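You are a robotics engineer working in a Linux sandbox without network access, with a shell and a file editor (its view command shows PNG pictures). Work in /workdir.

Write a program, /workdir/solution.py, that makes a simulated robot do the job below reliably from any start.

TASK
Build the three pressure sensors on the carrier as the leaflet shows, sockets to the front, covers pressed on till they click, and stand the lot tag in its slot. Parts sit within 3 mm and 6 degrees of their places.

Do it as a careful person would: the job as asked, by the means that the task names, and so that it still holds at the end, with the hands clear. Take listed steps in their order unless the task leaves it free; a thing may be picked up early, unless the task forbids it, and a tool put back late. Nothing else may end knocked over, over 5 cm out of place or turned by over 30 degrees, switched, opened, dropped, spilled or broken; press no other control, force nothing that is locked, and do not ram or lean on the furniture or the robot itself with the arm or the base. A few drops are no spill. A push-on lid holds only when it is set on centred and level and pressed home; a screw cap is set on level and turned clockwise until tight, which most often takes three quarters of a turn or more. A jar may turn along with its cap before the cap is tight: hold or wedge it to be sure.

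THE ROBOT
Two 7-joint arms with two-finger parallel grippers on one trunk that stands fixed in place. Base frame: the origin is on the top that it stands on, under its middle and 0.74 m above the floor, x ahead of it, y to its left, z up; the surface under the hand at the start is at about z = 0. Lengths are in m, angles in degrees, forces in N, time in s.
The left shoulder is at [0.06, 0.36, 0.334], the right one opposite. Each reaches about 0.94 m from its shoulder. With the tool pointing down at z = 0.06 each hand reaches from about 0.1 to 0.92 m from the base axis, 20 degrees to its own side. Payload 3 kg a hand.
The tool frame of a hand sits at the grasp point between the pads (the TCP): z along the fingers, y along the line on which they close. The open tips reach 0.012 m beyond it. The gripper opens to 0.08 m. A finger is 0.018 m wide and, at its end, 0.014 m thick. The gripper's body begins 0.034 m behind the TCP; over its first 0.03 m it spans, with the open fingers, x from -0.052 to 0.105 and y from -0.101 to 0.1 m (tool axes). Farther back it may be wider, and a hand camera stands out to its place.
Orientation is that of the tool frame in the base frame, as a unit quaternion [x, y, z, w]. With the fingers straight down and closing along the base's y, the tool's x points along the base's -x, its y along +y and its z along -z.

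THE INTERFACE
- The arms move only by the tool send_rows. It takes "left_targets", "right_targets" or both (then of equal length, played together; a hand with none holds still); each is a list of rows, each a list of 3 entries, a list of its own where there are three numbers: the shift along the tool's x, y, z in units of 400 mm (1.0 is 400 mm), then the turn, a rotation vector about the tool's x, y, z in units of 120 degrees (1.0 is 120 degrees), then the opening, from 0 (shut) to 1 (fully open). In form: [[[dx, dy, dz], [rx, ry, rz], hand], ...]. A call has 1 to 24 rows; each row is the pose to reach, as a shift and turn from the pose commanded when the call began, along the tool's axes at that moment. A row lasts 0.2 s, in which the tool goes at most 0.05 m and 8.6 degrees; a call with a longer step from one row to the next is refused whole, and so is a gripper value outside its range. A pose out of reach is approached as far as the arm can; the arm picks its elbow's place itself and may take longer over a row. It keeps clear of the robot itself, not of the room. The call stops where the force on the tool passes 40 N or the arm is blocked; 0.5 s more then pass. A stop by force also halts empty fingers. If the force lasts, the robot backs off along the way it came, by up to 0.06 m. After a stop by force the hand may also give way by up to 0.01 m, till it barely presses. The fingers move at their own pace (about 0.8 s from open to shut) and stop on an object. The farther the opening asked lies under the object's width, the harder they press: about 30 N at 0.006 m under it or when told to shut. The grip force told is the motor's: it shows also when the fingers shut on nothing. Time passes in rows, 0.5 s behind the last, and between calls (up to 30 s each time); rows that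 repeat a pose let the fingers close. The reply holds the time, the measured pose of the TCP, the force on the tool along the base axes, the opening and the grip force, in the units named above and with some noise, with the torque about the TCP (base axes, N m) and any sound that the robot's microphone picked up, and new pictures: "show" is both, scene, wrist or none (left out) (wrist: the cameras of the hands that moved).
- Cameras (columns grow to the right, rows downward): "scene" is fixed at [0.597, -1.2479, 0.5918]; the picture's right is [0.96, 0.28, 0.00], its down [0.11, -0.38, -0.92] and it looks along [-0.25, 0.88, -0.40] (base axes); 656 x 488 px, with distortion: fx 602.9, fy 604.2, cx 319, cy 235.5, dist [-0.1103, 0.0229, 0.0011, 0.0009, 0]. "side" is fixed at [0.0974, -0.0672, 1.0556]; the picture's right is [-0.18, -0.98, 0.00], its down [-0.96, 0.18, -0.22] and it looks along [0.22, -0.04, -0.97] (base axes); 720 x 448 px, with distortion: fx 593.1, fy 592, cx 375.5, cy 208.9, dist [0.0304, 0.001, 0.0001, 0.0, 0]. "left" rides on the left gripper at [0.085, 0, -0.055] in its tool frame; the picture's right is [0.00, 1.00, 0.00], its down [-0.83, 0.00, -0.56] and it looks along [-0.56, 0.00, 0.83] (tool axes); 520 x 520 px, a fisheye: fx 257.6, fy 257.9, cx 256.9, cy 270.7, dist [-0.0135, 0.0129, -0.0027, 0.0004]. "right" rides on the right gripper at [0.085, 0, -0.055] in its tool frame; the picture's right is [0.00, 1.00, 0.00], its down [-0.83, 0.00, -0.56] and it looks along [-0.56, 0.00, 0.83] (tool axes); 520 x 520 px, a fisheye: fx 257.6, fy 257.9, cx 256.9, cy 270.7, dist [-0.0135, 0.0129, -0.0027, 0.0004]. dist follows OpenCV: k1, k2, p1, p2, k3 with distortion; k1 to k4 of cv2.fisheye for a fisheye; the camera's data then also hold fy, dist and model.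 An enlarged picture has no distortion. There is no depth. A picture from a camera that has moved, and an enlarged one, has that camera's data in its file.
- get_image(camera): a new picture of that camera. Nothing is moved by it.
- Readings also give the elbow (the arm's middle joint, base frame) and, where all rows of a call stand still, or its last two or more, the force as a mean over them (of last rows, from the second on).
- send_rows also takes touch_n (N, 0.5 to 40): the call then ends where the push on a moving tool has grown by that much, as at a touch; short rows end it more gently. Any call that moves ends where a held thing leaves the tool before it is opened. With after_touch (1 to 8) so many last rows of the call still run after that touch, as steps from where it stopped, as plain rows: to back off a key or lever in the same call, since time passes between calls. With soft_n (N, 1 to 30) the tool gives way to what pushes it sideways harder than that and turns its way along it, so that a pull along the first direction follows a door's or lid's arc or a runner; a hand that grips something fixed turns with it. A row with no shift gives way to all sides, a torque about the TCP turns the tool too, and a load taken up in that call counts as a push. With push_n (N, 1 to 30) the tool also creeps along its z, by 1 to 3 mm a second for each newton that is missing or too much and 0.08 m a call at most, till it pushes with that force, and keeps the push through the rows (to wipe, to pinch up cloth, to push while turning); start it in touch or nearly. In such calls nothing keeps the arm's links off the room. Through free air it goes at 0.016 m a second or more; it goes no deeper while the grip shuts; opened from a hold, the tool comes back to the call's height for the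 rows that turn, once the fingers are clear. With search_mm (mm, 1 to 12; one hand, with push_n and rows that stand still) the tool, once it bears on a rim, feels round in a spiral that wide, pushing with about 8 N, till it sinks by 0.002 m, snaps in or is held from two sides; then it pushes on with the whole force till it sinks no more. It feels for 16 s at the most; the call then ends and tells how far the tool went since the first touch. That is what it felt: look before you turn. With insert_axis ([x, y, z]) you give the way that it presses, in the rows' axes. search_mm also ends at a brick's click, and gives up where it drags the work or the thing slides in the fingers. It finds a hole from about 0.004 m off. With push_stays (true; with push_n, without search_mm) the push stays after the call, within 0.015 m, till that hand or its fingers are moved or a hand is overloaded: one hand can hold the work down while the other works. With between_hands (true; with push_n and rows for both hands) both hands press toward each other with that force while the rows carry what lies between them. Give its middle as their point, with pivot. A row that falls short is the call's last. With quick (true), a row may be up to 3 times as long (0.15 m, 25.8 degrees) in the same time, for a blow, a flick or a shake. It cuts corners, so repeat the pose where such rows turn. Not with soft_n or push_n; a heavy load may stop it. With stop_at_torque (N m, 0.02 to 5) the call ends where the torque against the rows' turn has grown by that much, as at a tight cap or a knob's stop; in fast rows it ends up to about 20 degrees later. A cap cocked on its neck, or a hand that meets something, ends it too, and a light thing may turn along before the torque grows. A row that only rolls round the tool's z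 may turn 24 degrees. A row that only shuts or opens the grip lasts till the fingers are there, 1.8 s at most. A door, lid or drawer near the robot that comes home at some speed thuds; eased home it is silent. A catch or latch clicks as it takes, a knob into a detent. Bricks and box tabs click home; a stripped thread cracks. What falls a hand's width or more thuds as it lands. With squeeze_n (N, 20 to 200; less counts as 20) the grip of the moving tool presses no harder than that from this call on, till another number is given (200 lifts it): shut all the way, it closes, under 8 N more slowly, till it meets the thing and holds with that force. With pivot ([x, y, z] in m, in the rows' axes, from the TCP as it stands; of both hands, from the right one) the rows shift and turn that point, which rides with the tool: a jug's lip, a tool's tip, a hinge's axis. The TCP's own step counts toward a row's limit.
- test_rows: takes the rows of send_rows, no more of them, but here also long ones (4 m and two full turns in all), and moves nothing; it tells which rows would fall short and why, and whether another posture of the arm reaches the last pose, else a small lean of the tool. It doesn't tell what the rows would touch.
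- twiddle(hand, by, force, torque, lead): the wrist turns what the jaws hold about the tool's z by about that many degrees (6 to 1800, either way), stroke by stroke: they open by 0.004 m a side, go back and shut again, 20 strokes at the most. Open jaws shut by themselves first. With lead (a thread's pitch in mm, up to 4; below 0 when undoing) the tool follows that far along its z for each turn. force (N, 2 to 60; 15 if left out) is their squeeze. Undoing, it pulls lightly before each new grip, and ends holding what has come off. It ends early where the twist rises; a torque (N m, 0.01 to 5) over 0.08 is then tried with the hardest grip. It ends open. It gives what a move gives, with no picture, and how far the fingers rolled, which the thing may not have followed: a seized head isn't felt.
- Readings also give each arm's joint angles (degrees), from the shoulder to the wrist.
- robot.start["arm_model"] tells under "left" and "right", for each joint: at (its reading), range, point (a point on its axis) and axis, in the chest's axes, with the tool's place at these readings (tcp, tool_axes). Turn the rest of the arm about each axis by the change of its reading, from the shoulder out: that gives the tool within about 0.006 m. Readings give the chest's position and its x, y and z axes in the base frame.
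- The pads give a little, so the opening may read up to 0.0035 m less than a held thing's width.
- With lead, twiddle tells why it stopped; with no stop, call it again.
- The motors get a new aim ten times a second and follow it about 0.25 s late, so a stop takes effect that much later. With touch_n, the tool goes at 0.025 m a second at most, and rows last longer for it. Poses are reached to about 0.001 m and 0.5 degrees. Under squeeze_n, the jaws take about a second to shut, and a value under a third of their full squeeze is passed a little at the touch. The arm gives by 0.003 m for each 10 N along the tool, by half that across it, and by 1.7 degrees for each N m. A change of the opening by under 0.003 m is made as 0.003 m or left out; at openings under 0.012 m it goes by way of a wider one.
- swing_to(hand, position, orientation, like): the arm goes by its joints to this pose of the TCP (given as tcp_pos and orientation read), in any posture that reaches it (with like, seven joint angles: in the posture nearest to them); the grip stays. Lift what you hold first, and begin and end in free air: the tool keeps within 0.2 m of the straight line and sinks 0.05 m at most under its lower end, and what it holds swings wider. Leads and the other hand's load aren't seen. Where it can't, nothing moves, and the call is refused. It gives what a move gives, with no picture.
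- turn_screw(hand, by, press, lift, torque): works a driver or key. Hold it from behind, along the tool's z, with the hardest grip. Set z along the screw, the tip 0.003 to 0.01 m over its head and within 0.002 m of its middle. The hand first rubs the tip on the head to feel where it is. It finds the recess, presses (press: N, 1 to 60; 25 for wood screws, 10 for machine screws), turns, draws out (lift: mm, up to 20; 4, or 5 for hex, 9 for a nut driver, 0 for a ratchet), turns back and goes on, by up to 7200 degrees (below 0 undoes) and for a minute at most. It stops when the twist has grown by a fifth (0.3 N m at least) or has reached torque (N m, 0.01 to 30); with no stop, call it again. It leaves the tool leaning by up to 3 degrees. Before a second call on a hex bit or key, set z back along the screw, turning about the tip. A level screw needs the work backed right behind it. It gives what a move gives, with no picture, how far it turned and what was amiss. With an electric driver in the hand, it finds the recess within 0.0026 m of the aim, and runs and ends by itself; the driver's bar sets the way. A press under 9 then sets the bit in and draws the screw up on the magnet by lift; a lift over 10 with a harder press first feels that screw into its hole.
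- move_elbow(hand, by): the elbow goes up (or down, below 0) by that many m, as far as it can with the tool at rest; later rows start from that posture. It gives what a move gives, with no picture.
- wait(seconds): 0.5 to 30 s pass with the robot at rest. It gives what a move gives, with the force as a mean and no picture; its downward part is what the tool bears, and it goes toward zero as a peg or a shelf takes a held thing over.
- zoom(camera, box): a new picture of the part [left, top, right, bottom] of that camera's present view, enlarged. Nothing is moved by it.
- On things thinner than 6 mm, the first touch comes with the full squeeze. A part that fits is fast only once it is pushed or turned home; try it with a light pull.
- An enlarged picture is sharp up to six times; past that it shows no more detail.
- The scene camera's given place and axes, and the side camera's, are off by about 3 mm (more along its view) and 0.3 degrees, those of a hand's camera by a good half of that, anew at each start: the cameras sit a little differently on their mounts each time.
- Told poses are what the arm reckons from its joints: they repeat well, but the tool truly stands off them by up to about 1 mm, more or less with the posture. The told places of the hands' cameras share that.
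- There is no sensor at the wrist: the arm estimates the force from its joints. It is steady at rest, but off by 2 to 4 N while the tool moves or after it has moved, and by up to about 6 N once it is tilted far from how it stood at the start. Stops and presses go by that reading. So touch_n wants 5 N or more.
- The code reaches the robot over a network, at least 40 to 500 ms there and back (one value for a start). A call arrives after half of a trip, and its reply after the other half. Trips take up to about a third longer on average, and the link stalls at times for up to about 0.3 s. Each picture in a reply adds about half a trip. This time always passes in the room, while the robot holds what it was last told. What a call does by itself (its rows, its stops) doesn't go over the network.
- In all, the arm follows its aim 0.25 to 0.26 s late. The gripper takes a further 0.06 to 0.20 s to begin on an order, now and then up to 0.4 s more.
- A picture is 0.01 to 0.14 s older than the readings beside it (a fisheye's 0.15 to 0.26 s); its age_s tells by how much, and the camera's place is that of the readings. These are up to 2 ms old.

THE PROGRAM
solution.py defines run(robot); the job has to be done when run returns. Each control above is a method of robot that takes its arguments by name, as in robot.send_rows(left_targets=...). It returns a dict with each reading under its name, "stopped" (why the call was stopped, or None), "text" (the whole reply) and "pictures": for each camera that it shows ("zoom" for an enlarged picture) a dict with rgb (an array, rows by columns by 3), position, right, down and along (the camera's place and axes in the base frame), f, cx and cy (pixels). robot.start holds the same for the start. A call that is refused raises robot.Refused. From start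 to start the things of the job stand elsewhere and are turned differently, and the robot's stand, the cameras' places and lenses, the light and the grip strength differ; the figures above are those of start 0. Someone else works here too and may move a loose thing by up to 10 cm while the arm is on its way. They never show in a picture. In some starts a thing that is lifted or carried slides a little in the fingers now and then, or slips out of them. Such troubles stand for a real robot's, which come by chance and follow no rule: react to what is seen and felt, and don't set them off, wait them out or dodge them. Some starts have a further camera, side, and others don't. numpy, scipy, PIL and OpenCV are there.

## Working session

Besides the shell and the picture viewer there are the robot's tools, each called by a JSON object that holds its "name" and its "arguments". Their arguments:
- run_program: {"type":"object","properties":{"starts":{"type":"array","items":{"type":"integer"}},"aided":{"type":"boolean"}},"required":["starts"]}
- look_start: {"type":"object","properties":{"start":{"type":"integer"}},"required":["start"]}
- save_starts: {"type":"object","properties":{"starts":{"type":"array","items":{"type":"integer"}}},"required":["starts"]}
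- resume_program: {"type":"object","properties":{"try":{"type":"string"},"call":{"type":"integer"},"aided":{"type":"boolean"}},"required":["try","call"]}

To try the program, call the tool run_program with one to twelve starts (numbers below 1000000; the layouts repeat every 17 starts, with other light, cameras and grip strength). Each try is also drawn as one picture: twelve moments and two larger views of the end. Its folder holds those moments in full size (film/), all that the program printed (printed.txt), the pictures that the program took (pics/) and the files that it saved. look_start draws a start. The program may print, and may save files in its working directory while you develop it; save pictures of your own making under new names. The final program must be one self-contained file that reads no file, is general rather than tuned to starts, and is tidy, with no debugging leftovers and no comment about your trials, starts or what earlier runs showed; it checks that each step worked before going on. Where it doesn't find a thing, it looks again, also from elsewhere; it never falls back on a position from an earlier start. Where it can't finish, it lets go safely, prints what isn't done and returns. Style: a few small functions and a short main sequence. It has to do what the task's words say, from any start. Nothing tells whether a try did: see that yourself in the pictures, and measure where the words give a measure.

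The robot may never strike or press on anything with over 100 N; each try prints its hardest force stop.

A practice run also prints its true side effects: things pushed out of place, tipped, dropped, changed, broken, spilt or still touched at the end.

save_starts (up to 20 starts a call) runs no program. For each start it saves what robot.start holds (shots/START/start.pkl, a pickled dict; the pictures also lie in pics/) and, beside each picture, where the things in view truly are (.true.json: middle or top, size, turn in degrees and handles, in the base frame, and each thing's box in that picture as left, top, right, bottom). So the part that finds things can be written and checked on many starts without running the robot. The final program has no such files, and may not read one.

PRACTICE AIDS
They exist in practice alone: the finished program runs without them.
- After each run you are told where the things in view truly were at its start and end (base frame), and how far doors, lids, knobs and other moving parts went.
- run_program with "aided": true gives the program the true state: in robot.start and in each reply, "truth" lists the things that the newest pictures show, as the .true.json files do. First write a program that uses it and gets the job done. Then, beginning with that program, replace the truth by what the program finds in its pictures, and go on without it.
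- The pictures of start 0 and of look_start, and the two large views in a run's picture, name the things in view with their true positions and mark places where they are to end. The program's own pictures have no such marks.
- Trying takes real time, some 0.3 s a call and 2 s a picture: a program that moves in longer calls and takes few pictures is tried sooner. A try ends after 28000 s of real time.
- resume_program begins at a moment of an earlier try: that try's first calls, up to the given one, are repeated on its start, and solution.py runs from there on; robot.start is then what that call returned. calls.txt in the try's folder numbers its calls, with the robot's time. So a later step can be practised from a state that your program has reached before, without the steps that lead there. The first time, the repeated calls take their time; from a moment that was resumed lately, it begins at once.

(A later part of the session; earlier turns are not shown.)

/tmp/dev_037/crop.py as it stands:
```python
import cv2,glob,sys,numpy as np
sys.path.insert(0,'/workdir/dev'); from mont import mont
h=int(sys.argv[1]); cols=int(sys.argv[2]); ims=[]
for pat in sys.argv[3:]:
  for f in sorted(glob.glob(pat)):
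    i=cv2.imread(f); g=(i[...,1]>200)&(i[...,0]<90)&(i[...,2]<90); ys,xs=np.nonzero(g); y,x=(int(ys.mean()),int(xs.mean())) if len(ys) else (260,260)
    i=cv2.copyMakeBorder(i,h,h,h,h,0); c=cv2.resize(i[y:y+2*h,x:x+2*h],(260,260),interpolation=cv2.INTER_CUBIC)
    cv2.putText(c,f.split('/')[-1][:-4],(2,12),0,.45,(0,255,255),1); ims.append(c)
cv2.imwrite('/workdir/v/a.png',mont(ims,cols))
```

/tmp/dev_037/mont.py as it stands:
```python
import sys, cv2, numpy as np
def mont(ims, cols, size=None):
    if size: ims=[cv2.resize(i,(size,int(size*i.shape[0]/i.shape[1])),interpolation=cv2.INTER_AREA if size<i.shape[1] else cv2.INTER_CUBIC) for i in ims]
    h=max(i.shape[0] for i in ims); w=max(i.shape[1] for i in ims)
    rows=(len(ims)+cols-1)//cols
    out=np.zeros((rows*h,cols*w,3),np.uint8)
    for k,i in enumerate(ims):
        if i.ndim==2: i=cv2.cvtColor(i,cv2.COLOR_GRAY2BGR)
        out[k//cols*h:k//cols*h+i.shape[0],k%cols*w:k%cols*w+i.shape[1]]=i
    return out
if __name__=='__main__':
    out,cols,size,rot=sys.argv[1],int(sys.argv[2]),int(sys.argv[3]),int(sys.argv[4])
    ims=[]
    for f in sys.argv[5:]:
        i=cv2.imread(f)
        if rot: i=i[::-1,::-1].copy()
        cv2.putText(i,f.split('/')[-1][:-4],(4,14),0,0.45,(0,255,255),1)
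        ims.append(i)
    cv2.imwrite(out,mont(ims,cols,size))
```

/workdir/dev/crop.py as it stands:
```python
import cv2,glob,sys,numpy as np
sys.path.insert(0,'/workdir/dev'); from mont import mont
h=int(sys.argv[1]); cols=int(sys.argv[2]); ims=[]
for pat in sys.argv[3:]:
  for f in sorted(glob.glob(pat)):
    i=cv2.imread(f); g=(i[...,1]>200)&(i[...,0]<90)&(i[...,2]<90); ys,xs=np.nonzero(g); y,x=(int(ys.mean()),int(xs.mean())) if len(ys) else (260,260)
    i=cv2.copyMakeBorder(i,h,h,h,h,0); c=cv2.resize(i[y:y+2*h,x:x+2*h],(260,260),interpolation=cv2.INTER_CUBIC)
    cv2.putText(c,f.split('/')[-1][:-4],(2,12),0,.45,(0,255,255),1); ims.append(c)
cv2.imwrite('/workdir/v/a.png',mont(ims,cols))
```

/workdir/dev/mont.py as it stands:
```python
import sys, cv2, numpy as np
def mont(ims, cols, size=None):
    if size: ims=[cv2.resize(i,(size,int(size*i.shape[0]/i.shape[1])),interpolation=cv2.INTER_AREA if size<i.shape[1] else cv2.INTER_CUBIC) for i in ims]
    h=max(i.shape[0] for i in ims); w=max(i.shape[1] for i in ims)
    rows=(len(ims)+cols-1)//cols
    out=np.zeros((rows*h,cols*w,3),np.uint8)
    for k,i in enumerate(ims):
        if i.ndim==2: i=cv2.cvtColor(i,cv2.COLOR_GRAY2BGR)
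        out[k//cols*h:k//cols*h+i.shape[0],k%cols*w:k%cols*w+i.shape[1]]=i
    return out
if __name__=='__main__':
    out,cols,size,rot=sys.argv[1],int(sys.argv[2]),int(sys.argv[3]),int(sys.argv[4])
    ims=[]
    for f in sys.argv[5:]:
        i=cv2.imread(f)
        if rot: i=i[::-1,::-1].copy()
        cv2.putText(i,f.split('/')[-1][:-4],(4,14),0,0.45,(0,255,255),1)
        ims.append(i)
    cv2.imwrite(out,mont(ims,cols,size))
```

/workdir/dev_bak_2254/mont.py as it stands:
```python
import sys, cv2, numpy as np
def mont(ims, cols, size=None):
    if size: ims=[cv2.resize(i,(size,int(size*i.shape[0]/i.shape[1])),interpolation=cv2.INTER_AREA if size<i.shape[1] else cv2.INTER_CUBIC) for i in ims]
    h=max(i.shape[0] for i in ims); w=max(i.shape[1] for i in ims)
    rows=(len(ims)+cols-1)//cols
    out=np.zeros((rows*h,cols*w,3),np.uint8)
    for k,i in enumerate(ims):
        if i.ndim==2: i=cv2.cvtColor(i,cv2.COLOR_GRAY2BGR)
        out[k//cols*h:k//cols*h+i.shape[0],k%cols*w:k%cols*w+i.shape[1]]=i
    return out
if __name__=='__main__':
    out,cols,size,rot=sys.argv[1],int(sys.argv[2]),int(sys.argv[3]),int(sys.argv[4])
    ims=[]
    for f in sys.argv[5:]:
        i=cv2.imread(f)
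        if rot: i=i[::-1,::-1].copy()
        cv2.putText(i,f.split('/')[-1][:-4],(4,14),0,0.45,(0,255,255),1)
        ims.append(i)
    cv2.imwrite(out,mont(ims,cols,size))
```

{"name": "run_program", "arguments": {"starts": [15,16,2,0], "aided": true}}

```text
start 15: the program ran to its end; ended at 4614 s after 3056 calls; force stops 0; side effects: none; picture: runs/042_start15/film.png
truly, at the start (base frame, m): lot tag middle [0.42, -0.3, 0.027], turned -121.0 degrees; white sensor housing middle [0.238, 0.407, 0.014], turned -110.0 degrees; pressure cell middle [0.33, -0.164, 0.01], turned -121.0 degrees; red sensor board middle [0.325, -0.329, 0.02], turned -121.0 degrees; black sensor housing middle [0.262, 0.499, 0.014], turned -112.0 degrees; pressure cell middle [0.294, -0.224, 0.01], turned -121.0 degrees; green sensor board middle [0.401, -0.202, 0.02], turned -121.0 degrees; blue sensor housing middle [0.246, 0.295, 0.014], turned -98.0 degrees; pressure cell middle [0.257, -0.284, 0.01], turned -121.0 degrees; yellow sensor board middle [0.363, -0.266, 0.02], turned -121.0 degrees; white sensor cover middle [0.402, 0.529, 0.005], turned -98.0 degrees; black sensor cover middle [0.412, 0.24, 0.005], turned -78.0 degrees; blue sensor cover middle [0.433, 0.377, 0.005], turned -78.0 degrees; leaflet middle [0.593, 0.157, 0.133], turned -91.0 degrees; sensor parts holder middle [0.343, -0.254, 0.008], turned -121.0 degrees
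truly, at the end (base frame, m): lot tag middle [0.4, -0.038, 0.002], turned -90.0 degrees; white sensor housing middle [0.278, 0.185, 0.022], turned -90.0 degrees; pressure cell middle [0.285, 0.186, 0.016], turned -128.0 degrees; red sensor board middle [0.285, 0.185, 0.028], turned -90.0 degrees; black sensor housing middle [0.278, 0.095, 0.022], turned -90.0 degrees; pressure cell middle [0.285, 0.095, 0.016], turned -140.0 degrees; green sensor board middle [0.286, 0.095, 0.028], turned -90.0 degrees; blue sensor housing middle [0.278, 0.005, 0.022], turned -90.0 degrees; pressure cell middle [0.285, 0.005, 0.016], turned -130.0 degrees; yellow sensor board middle [0.285, 0.005, 0.028], turned -90.0 degrees; white sensor cover middle [0.285, 0.185, 0.034], turned -90.0 degrees; black sensor cover middle [0.285, 0.095, 0.034], turned -90.0 degrees; blue sensor cover middle [0.285, 0.005, 0.034], turned -90.0 degrees; sensor parts holder middle [0.342, -0.255, 0.008], turned -121.0 degrees
cell of the white housing: it slipped out of the fingers
cell of the black housing: it slipped out of the fingers
cell of the blue housing: it slipped out of the fingers
red board: it slipped out of the fingers
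yellow board: it slipped out of the fingers
white cover: it slipped out of the fingers
black cover: it slipped out of the fingers
lot tag: it slipped out of the fingers
lot tag: it is not where it was seen
lot tag: it still can't be gripped for setting in
lot tag: it is nowhere to be seen
lot tag: it still can't be gripped for setting in
lot tag: it still can't be gripped for setting in
solution.py:1431: UserWarning: Gimbal lock detected. Setting third angle to zero since it is not possible to uniquely determine all angles.
  after(r,*a); return r
lot tag: it still can't be gripped for setting in
lot tag: it still can't be gripped for setting in
lot tag: it still can't be gripped for setting in
lot tag: it still can't be gripped for setting in
GAVE UP the lot tag could not be put in

start 16: the program ran to its end; ended at 1390 s after 781 calls; force stops 0; side effects: none; picture: runs/042_start16/film.png
truly, at the start (base frame, m): lot tag middle [0.426, -0.438, 0.027], turned -74.0 degrees; white sensor housing middle [0.155, 0.225, 0.014], turned -89.0 degrees; pressure cell middle [0.265, -0.411, 0.01], turned -74.0 degrees; red sensor board middle [0.382, -0.528, 0.02], turned -74.0 degrees; black sensor housing middle [0.239, 0.315, 0.014], turned -128.0 degrees; pressure cell middle [0.284, -0.479, 0.01], turned -74.0 degrees; green sensor board middle [0.342, -0.385, 0.02], turned -74.0 degrees; blue sensor housing middle [0.246, 0.125, 0.014], turned -118.0 degrees; pressure cell middle [0.303, -0.546, 0.01], turned -74.0 degrees; yellow sensor board middle [0.362, -0.457, 0.02], turned -74.0 degrees; white sensor cover middle [0.365, 0.309, 0.005], turned -96.0 degrees; black sensor cover middle [0.397, 0.057, 0.005], turned -125.0 degrees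; blue sensor cover middle [0.373, 0.172, 0.005], turned -78.0 degrees; leaflet middle [0.607, -0.008, 0.133], turned -81.0 degrees; sensor parts holder middle [0.34, -0.463, 0.008], turned -74.0 degrees
truly, at the end (base frame, m): lot tag middle [0.48, -0.321, 0.021], turned -15.0 degrees; white sensor housing middle [0.278, -0.014, 0.022], turned -90.0 degrees; pressure cell middle [0.285, -0.015, 0.016], turned -95.0 degrees; red sensor board middle [0.286, -0.015, 0.028], turned -90.0 degrees; black sensor housing middle [0.278, -0.105, 0.022], turned -90.0 degrees; pressure cell middle [0.284, -0.105, 0.016], turned -65.0 degrees; green sensor board middle [0.285, -0.105, 0.028], turned -90.0 degrees; blue sensor housing middle [0.278, -0.194, 0.022], turned -90.0 degrees; pressure cell middle [0.284, -0.194, 0.016], turned -30.0 degrees; yellow sensor board middle [0.284, -0.195, 0.028], turned -90.0 degrees; white sensor cover middle [0.285, -0.014, 0.034], turned -90.0 degrees; black sensor cover middle [0.285, -0.105, 0.034], turned -90.0 degrees; blue sensor cover middle [0.285, -0.194, 0.034], turned -90.0 degrees; sensor parts holder middle [0.339, -0.462, 0.008], turned -74.0 degrees
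blue housing: it slipped out of the fingers
black housing: it slipped out of the fingers
white housing: it slipped out of the fingers
cell of the white housing: it slipped out of the fingers
cell of the black housing: it slipped out of the fingers
red board: it slipped out of the fingers
green board: it slipped out of the fingers
yellow board: it slipped out of the fingers
white cover: it slipped out of the fingers
black cover: it slipped out of the fingers
lot tag: it slipped out of the fingers
lot tag: it is not where it was seen
lot tag: it is nowhere to be seen
lot tag: it is nowhere to be seen
lot tag: it is nowhere to be seen
GAVE UP the lot tag could not be put in

start 2: the program ran to its end; ended at 982 s after 587 calls; force stops 0; side effects: none; picture: runs/042_start2/film.png
truly, at the start (base frame, m): lot tag middle [0.341, -0.326, 0.027], turned -89.0 degrees; white sensor housing middle [0.211, 0.295, 0.014], turned -100.0 degrees; pressure cell middle [0.192, -0.258, 0.01], turned -89.0 degrees; red sensor board middle [0.275, -0.401, 0.02], turned -89.0 degrees; black sensor housing middle [0.212, 0.382, 0.014], turned -115.0 degrees; pressure cell middle [0.193, -0.328, 0.01], turned -89.0 degrees; green sensor board middle [0.273, -0.253, 0.02], turned -89.0 degrees; blue sensor housing middle [0.201, 0.206, 0.014], turned -116.0 degrees; pressure cell middle [0.194, -0.398, 0.01], turned -89.0 degrees; yellow sensor board middle [0.274, -0.327, 0.02], turned -89.0 degrees; white sensor cover middle [0.516, 0.383, 0.005], turned -94.0 degrees; black sensor cover middle [0.407, 0.154, 0.005], turned -82.0 degrees; blue sensor cover middle [0.4, 0.257, 0.005], turned -115.0 degrees; leaflet middle [0.588, 0.029, 0.133], turned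 -88.0 degrees; sensor parts holder middle [0.251, -0.327, 0.008], turned -89.0 degrees
truly, at the end (base frame, m): lot tag middle [0.285, -0.154, 0.029], turned 0.0 degrees; white sensor housing middle [0.278, 0.086, 0.022], turned -90.0 degrees; pressure cell middle [0.285, 0.086, 0.016], turned -137.0 degrees; red sensor board middle [0.285, 0.086, 0.028], turned -90.0 degrees; black sensor housing middle [0.278, -0.005, 0.022], turned -90.0 degrees; pressure cell middle [0.285, -0.005, 0.016], turned -123.0 degrees; green sensor board middle [0.285, -0.006, 0.028], turned -90.0 degrees; blue sensor housing middle [0.278, -0.094, 0.022], turned -90.0 degrees; pressure cell middle [0.286, -0.095, 0.016], turned -60.0 degrees; yellow sensor board middle [0.285, -0.094, 0.028], turned -90.0 degrees; white sensor cover middle [0.285, 0.086, 0.034], turned -90.0 degrees; black sensor cover middle [0.285, -0.005, 0.034], turned -90.0 degrees; blue sensor cover middle [0.285, -0.094, 0.034], turned -90.0 degrees; sensor parts holder middle [0.251, -0.327, 0.008], turned -89.0 degrees
blue housing: it slipped out of the fingers
cell of the white housing: it slipped out of the fingers
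cell of the black housing: it slipped out of the fingers
red board: it slipped out of the fingers
green board: it slipped out of the fingers
yellow board: it slipped out of the fingers
blue cover: the hand met something on its way down
lot tag: it slipped out of the fingers

start 0: the program ran to its end; ended at 1622 s after 1882 calls; force stops 0; side effects: none; picture: runs/042_start0/film.png
truly, at the start (base frame, m): lot tag middle [0.478, -0.402, 0.027], turned -89.0 degrees; white sensor housing middle [0.271, 0.202, 0.014], turned -97.0 degrees; pressure cell middle [0.329, -0.336, 0.01], turned -89.0 degrees; red sensor board middle [0.413, -0.478, 0.02], turned -89.0 degrees; black sensor housing middle [0.161, 0.237, 0.014], turned -118.0 degrees; pressure cell middle [0.33, -0.406, 0.01], turned -89.0 degrees; green sensor board middle [0.409, -0.33, 0.02], turned -89.0 degrees; blue sensor housing middle [0.149, 0.034, 0.014], turned -105.0 degrees; pressure cell middle [0.332, -0.476, 0.01], turned -89.0 degrees; yellow sensor board middle [0.411, -0.404, 0.02], turned -89.0 degrees; white sensor cover middle [0.404, 0.28, 0.005], turned -90.0 degrees; black sensor cover middle [0.306, 0.088, 0.005], turned -89.0 degrees; blue sensor cover middle [0.388, 0.182, 0.005], turned -92.0 degrees; leaflet middle [0.638, -0.168, 0.133], turned -89.0 degrees; sensor parts holder middle [0.388, -0.404, 0.008], turned -89.0 degrees
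truly, at the end (base frame, m): lot tag middle [0.478, -0.402, 0.027], turned -89.0 degrees; white sensor housing middle [0.277, -0.021, 0.026], turned -90.0 degrees; pressure cell middle [0.291, -0.008, 0.023], turned -36.0 degrees; red sensor board middle [0.413, -0.478, 0.02], turned -89.0 degrees; black sensor housing middle [0.278, -0.105, 0.022], turned -90.0 degrees; pressure cell middle [0.33, -0.406, 0.01], turned -89.0 degrees; green sensor board middle [0.409, -0.33, 0.02], turned -89.0 degrees; blue sensor housing middle [0.278, -0.195, 0.022], turned -90.0 degrees; pressure cell middle [0.332, -0.476, 0.01], turned -89.0 degrees; yellow sensor board middle [0.411, -0.404, 0.02], turned -89.0 degrees; white sensor cover middle [0.404, 0.28, 0.005], turned -90.0 degrees; black sensor cover middle [0.306, 0.088, 0.005], turned -89.0 degrees; blue sensor cover middle [0.388, 0.182, 0.005], turned -92.0 degrees; leaflet middle [0.638, -0.168, 0.133], turned -89.0 degrees
 fell short
green board: the right hand fell short
green board: the right hand fell short
green board: the right hand fell short
green board: the right hand fell short
green board: the right hand fell short
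green board: the right hand fell short
green board: the right hand fell short
green board: the right hand fell short
GAVE UP the green board could not be put in
yellow board: there was no room to grip it
yellow board: the right hand fell short
yellow board: the right hand fell short
yellow board: the right hand fell short
yellow board: the right hand fell short
yellow board: the right hand fell short
yellow board: the right hand fell short
yellow board: the right hand fell short
yellow board: the right hand fell short
yellow board: the right hand fell short
GAVE UP the yellow board could not be put in
white cover: the right hand fell short
white cover: the right hand fell short
white cover: the right hand fell short
white cover: the right hand fell short
white cover: the right hand fell short
white cover: the right hand fell short
white cover: the right hand fell short
white cover: the right hand fell short
white cover: the right hand fell short
white cover: the right hand fell short
GAVE UP the white cover could not be put in
black cover: the right hand fell short
black cover: the right hand fell short
black cover: the right hand fell short
black cover: the right hand fell short
black cover: the right hand fell short
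black cover: the right hand fell short
black cover: the right hand fell short
black cover: the right hand fell short
black cover: the right hand fell short
black cover: the right hand fell short
GAVE UP the black cover could not be put in
blue cover: the right hand fell short
blue cover: the right hand fell short
blue cover: the right hand fell short
blue cover: the right hand fell short
blue cover: the right hand fell short
blue cover: the right hand fell short
blue cover: the right hand fell short
blue cover: the right hand fell short
blue cover: the right hand fell short
blue cover: the right hand fell short
GAVE UP the blue cover could not be put in
lot tag: there was no room to grip it
lot tag: the right hand fell short
lot tag: the right hand fell short
lot tag: the right hand fell short
lot tag: the right hand fell short
lot tag: the right hand fell short
lot tag: the right hand fell short
lot tag: the right hand fell short
lot tag: the right hand fell short
lot tag: the right hand fell short
GAVE UP the lot tag could not be put in
```

```bash
cd /workdir; python3 dev/rep.py 042 | sed -n '1,8p' | cut -c1-900; echo; python3 dev/rep.py 042 | grep "lot tag" | cut -c1-600 | sed -n '3,5p'
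```

```text
== 042_start0 t 1622s elbow max|y| [ 59 372 660] c96 min z [ 47  54 446] c118
  . 
  c76 FELL black hous r80/90:0.0 r90/90:0.99 O4 . 
  c156 FELL white hous r6/6:1.39 . 
  c212 FELL cell white r90/90:0.61 [c235 SLIDE False right [285 -15  72  90   0   0]] [c235 take there was no room to grip it] r90/90:0.63 [c259 SLIDE False right [287 -14  73  90   0   0]] [c259 take there was no room to grip it] r90/90:0.6 [c283 SLIDE False right [287 -15  72  90   0   0]] [c283 take there was no room to grip it] r90/90:0.58 [c306 SLIDE False right [286 -15  73  90   0   0]] [c306 take there was no room to grip it] r89/90:0.61 [c330 SLIDE False right [287 -16  72  90   0   0]] [c330 take there was no room to grip it] r90/90:0.61 [c354 SLIDE False right [286 -16  72  90   0   0]] [c354 take there was no room to grip it] r90/90:0.61 [c383 SLIDE True right [301  29  43 100   0  50]] [c383 take there was no room to grip it] [c387 search the right hand fell short] [c390 search the right hand fell short] [c390 GAVE UP the cell of the white housing could not be] [c692 SLIDE F
  cpu 1095 wall 2289
== 042_start2 t 982s elbow max|y| [  17 -454  643] c205 min z [ 303 -339  550] c232
  

  c623 FELL lot tag r95/95:0.44 O91 r90/90:0.61 O23 [c690 sight it is not where it was seen] r90/90:0.39 r124/90:0.01 r90/90:0.0 r81/90:-0.0 r90/90:0.47 O90 r90/90:0.44 O90 r90/90:0.49 O90 r90/90:0.4 r73/90:0.01 r81/90:0.0 r81/90:0.0 r86/90:-0.0 r81/90:0.05 r90/90:0.01 r78/90:0.0 O90 [c921 put_in it still can't be gripped for setting in] r90/90:0.45 O90 r90/90:0.42 O90 r90/90:0.35 r0/90:0.01 r109/90:0.0 r97/90:0.0 r86/90:-0.0 r90/90:0.38 r35/90:0.0 r98/90:0.0 O90 r90/90:0.05 r80/90:0.01 r65/90:0.0 r55/90:0.0 r79/90:-0.0 r140/90:0.04 r63/90:0.0 r88/90:0.0 [c1165 search it is nowhere to be seen]
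  c561 FELL lot tag r90/90:0.7 O14 [c608 sight it is not where it was seen] r0/4:0.13 r0/4:0.01 r82/4:-0.0 r90/4:0.08 r0/4:0.02 [c670 search it is nowhere to be seen] r4/4:0.11 r83/4:-0.0 r90/4:0.02 r0/4:0.02 [c723 search it is nowhere to be seen] r3/4:0.11 r83/4:-0.0 r90/4:0.08 r0/4:0.01 [c776 search it is nowhere to be seen] [c776 GAVE UP the lot tag could not be put in] 
```

```bash
cd /workdir; awk '{c=substr($2,2)+0} c>=355 && c<=393' runs/042_start0/log.txt | grep -v " host \[" | cut -c1-210 | tail -12; awk '{c=substr($2,2)+0} (c>=376 && c<=393) || (c>=684&&c<=700)' runs/042_start0/trace.txt | cut -c1-170 | head -22; grep -c "test" runs/042_start0/log.txt; rm -f v/a.png; python3 dev/mont.py v/a.png 3 450 0 runs/042_start0/d0231_rec0.png $(ls runs/042_start0/d02[23]*seat.png | tail -1) $(ls runs/042_start0/film/* | tail -1) 2>&1 | tail -1; ls runs/042_start0/d02[123]*
```

```text
770s c361  NOT SEATED cell of the white housing [ 13.9   3.9   9.6 -40.8  -0.  -90.1] 0.45 | est-true [ 1.4 -0.3  0.7] yaw 48.0 tilt 90
784s c374  recog cell of the white housing [304.  -8.   9.] [299.7 -11.7  21.7 -41.6   0.3 -89.6] tilt 90 M 0.61 | est-true [ 1.6 -0.5  0.8] yaw 48.0 tilt 90
804s c378  NOT SEATED cell of the white housing [ 13.9   3.7  10.  -41.7   0.3 -89.7] 0.47 | est-true [ 1.6 -0.5  0.8] yaw 48.0 tilt 90
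848s c383   ! SLIDE True right [301  29  43 100   0  50]
848s c383   ! take there was no room to grip it
848s c383  took cell of the white housing w 0.0 None
852s c387   ! search the right hand fell short
854s c390   ! search the right hand fell short
854s c390   ! GAVE UP the cell of the white housing could not be put in
855s c392     test  hand would fall short: row 1, 2, 3, 5 (row 1: the arm would meet the other arm; short by 0.063 m and 0.0
855s c393     test  hand would fall short: row 1, 2, 3, 5 (row 1: the arm would meet the other arm; short by 0.063 m and 0.0
838s c380 send r [302  -3 105 100  50   0] wr 556 elbow [ 135 -158  579] side 7 [ 71  27  -5 120 -24  78 -19] [-0.  2. -2.] 
841s c381 send r [301  -2  51 100  50   0] wr 557 elbow [ 143 -129  550] side 10 [ 72  34  -6 119 -24  73 -18] [-0.  1. -1.] 
844s c382 send r [302  -2  44 101  50   1] wr 559 elbow [ 144 -125  544] side 11 [ 72  35  -6 118 -24  73 -18] [-0.  1. -1.] STOP
848s c383 send r [301  29  43 101  50   0] wr 587 elbow [ 146 -114  530] side 8 [ 72  38  -5 111 -22  76 -18] [-1.  1. -1.] 
849s c384 send r [301  29 100 101  50   0] wr 586 elbow [ 138 -139  561] side 7 [ 72  31  -4 113 -22  81 -20] [-0.  1. -2.] 
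850s c385 send r [301  29 100 101  50   0] wr 586 elbow [ 138 -139  561] side 7 [ 72  31  -4 113 -22  81 -20] [ 0.  1. -2.] 
851s c386 send r [356  30 204 101  50   1] wr 610 elbow [ 139 -174  589] side 10 [ 69  24  -6 108 -25  91 -28] [ 1.  1. -1.] 
852s c387 send r [356  30 204 101  50   0] wr 610 elbow [ 139 -174  589] side 9 [ 69  24  -6 108 -25  91 -28] [ 1.  1. -1.] 
853s c388 send r [356  30 204 101  50   0] wr 610 elbow [ 139 -174  589] side 10 [ 69  24  -6 108 -25  91 -28] [ 1.  1. -1.] 
854s c389 send r [356  30 204 101  50   0] wr 610 elbow [ 139 -174  589] side 10 [ 69  24  -6 108 -25  91 -28] [ 1.  1. -1.] 
854s c390 send r [356  30 204 101  50   0] wr 610 elbow [ 139 -174  589] side 10 [ 69  24  -6 108 -25  91 -28] [ 1.  1. -1.] 
855s c391 send r [356  30 204 101  50   0] wr 610 elbow [ 139 -174  589] side 10 [ 69  24  -6 108 -25  91 -28] [ 1.  1. -1.] 
922s c693 send r [356  30 204 101  50   0] wr 610 elbow [ 139 -174  589] side 10 [ 69  24  -6 108 -25  91 -28] [ 1.  1. -1.] 
923s c694 send r [356  30 204 101  50   0] wr 610 elbow [ 139 -174  589] side 10 [ 69  24  -6 108 -25  91 -28] [ 1.  1. -1.] 
923s c695 send r [356  30 204 101  50   0] wr 610 elbow [ 139 -174  589] side 10 [ 69  24  -6 108 -25  91 -28] [ 1.  1. -1.] 
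924s c696 send r [356  30 204 101  50   0] wr 610 elbow [ 139 -174  589] side 10 [ 69  24  -6 108 -25  91 -28] [ 1.  1. -1.] 
925s c697 send r [356  30 204 101  50   0] wr 610 elbow [ 139 -174  589] side 10 [ 69  24  -6 108 -25  91 -28] [ 1.  1. -1.] 
926s c698 send r [356  30 204 101  50   0] wr 610 elbow [ 139 -174  589] side 10 [ 69  24  -6 108 -25  91 -28] [ 1.  1. -1.] 
926s c699 send r [356  30 204 101  50   0] wr 610 elbow [ 139 -174  589] side 10 [ 69  24  -6 108 -25  91 -28] [ 1.  1. -1.] 
927s c700 send r [356  30 204 101  50   0] wr 610 elbow [ 139 -174  589] side 10 [ 69  24  -6 108 -25  91 -28] [ 1.  1. -1.] 
1213
runs/042_start0/d0218_host.png
runs/042_start0/d0218_seat.png
runs/042_start0/d0231_rec0.png
runs/042_start0/d0231_rec1.png
runs/042_start0/d0235_host.png
runs/042_start0/d0235_seat.png
```

```bash
cd /workdir; awk '{c=substr($2,2)+0} c>=655 && c<=790' runs/042_start15/log.txt | grep "grip\|lower\|took\|sight\|test" | cut -c1-160 | head -16; echo;  awk '{c=substr($2,2)+0} c>=575 && c<=630' runs/042_start16/log.txt | grep "grip\|lower\|took\|sight\|recog" | cut -c1-170; rm -f v/a.png; python3 dev/crop.py 110 5 'runs/042_start16/d0608_sight.png' 'runs/042_start16/d062*rec*.png' 'runs/042_start16/d068*rec*.png'
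```

```text
1132s c668  grip lot tag right OTHER land 23 tool [383 -80  14   0   0 -15] w 50 70.0
1147s c671  sight lot tag [421.7 -80.8   1.4 177.5  90.   -2.4] 0.69 | est-true [ 1.7 -0.8 -0.6] yaw 0.0 tilt 90
1153s c675  took lot tag w 48.8 [  32.2   -0.   -22.2 -179.6   74.9    0.6]
1166s c681  lower  -1.5 [ 0.2  0.4 -1.5 -0.1 -0.1  0.1] tool [ 436  -71   36 -105    0   71] tilt 4 F [ 0.7  2.5 -0.9] True
1176s c687  grip lot tag right direct tool [ 440  -60   40 -105    0   15] w 50 70
1182s c690   ! sight it is not where it was seen
1182s c690  sight lot tag [439.7 -59.9   0.   75.    0.    0. ] 0.47 | est-true [ -5.3 -19.9  19. ] yaw 255.0 tilt 90
1182s c690  took lot tag w 69.7 None
1268s c748  grip lot tag right OTHER land 90 tool [445 -40  13 -15   0   0] w 42 62.0
1282s c751  sight lot tag [ 440.7  -61.     1.4 -176.9   90.   108. ] 0.76 | est-true [ 1.1 -0.8 -0.6] yaw 255.0 tilt 90
1289s c755  took lot tag w 40.7 [  -0.1  -21.   -11.1 -172.5   89.7   97.5]
1301s c761  lower  -0.3 [ 0.2 -0.1 -0.3  0.   0.2  0.2] tool [400 -40  12  90   0   0] tilt 90 F [ 0.8  0.3 -0.6] True
1316s c777  grip lot tag right OTHER land 90 tool [401 -40  13   0   0   0] w 50 70.0
1329s c780  sight lot tag [422.7 -41.3   1.4 180.   90.    0.1] 0.7 | est-true [ 1.7 -0.3 -0.6] yaw 0.0 tilt 90
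1336s c784  took lot tag w 48.8 [ 21.    0.  -11.3 179.9  89.7   0.2]
1344s c790  lower  -0.2 [ 0.1 -0.6 -0.5 -0.   0.2 -0. ] tool [400 -40  13   0   0   0] tilt 90 F [0.5 1.  0.7] True

1046s c576  recog lot tag [ 344. -388.   26.] [ 327.  -399.9   14.9 -150.    90.  -179.6] tilt 90 M 0.7 | est-true [-0.7 -0.5 -0.1] yaw 30.0 tilt 90
1046s c577  grip lot tag right OTHER land 14 tool [ 347 -389   29 -150    0  -30] w 50 70.0
1064s c581  sight lot tag [ 326.3 -400.2   14.8   38.1   90.     8.5] 0.83 | est-true [-1.5 -0.8 -0.2] yaw 30.0 tilt 90
1071s c585  took lot tag w 48.6 [ 12.4   0.  -23.1 179.7  59.8   0.1]
1085s c599  lower  -1.7 [ 0.8 -0.3 -1.7 -0.3 -0.2 -0.3] tool [ 477 -332   21 -105    0   58] tilt 2 F [-0.9 -0.3  4.2] False
1095s c605  grip lot tag right direct tool [ 480 -319   41   74    0   25] w 50 70
1100s c608   ! sight it is not where it was seen
1100s c608  sight lot tag [ 480.3 -319.4    0.    74.5    0.     0. ] 0.51 | est-true [0.3 1.6 0. ] yaw 75.0 tilt 4
1100s c608  took lot tag w 69.6 None
1118s c623  recog lot tag [ 476. -320.   26.] [ 478.4 -321.2   -0.  -105.5    0.    -0. ] tilt 0 M 0.13 | est-true [-1.6 -0.2 -0. ] yaw 75.0 tilt 4
```

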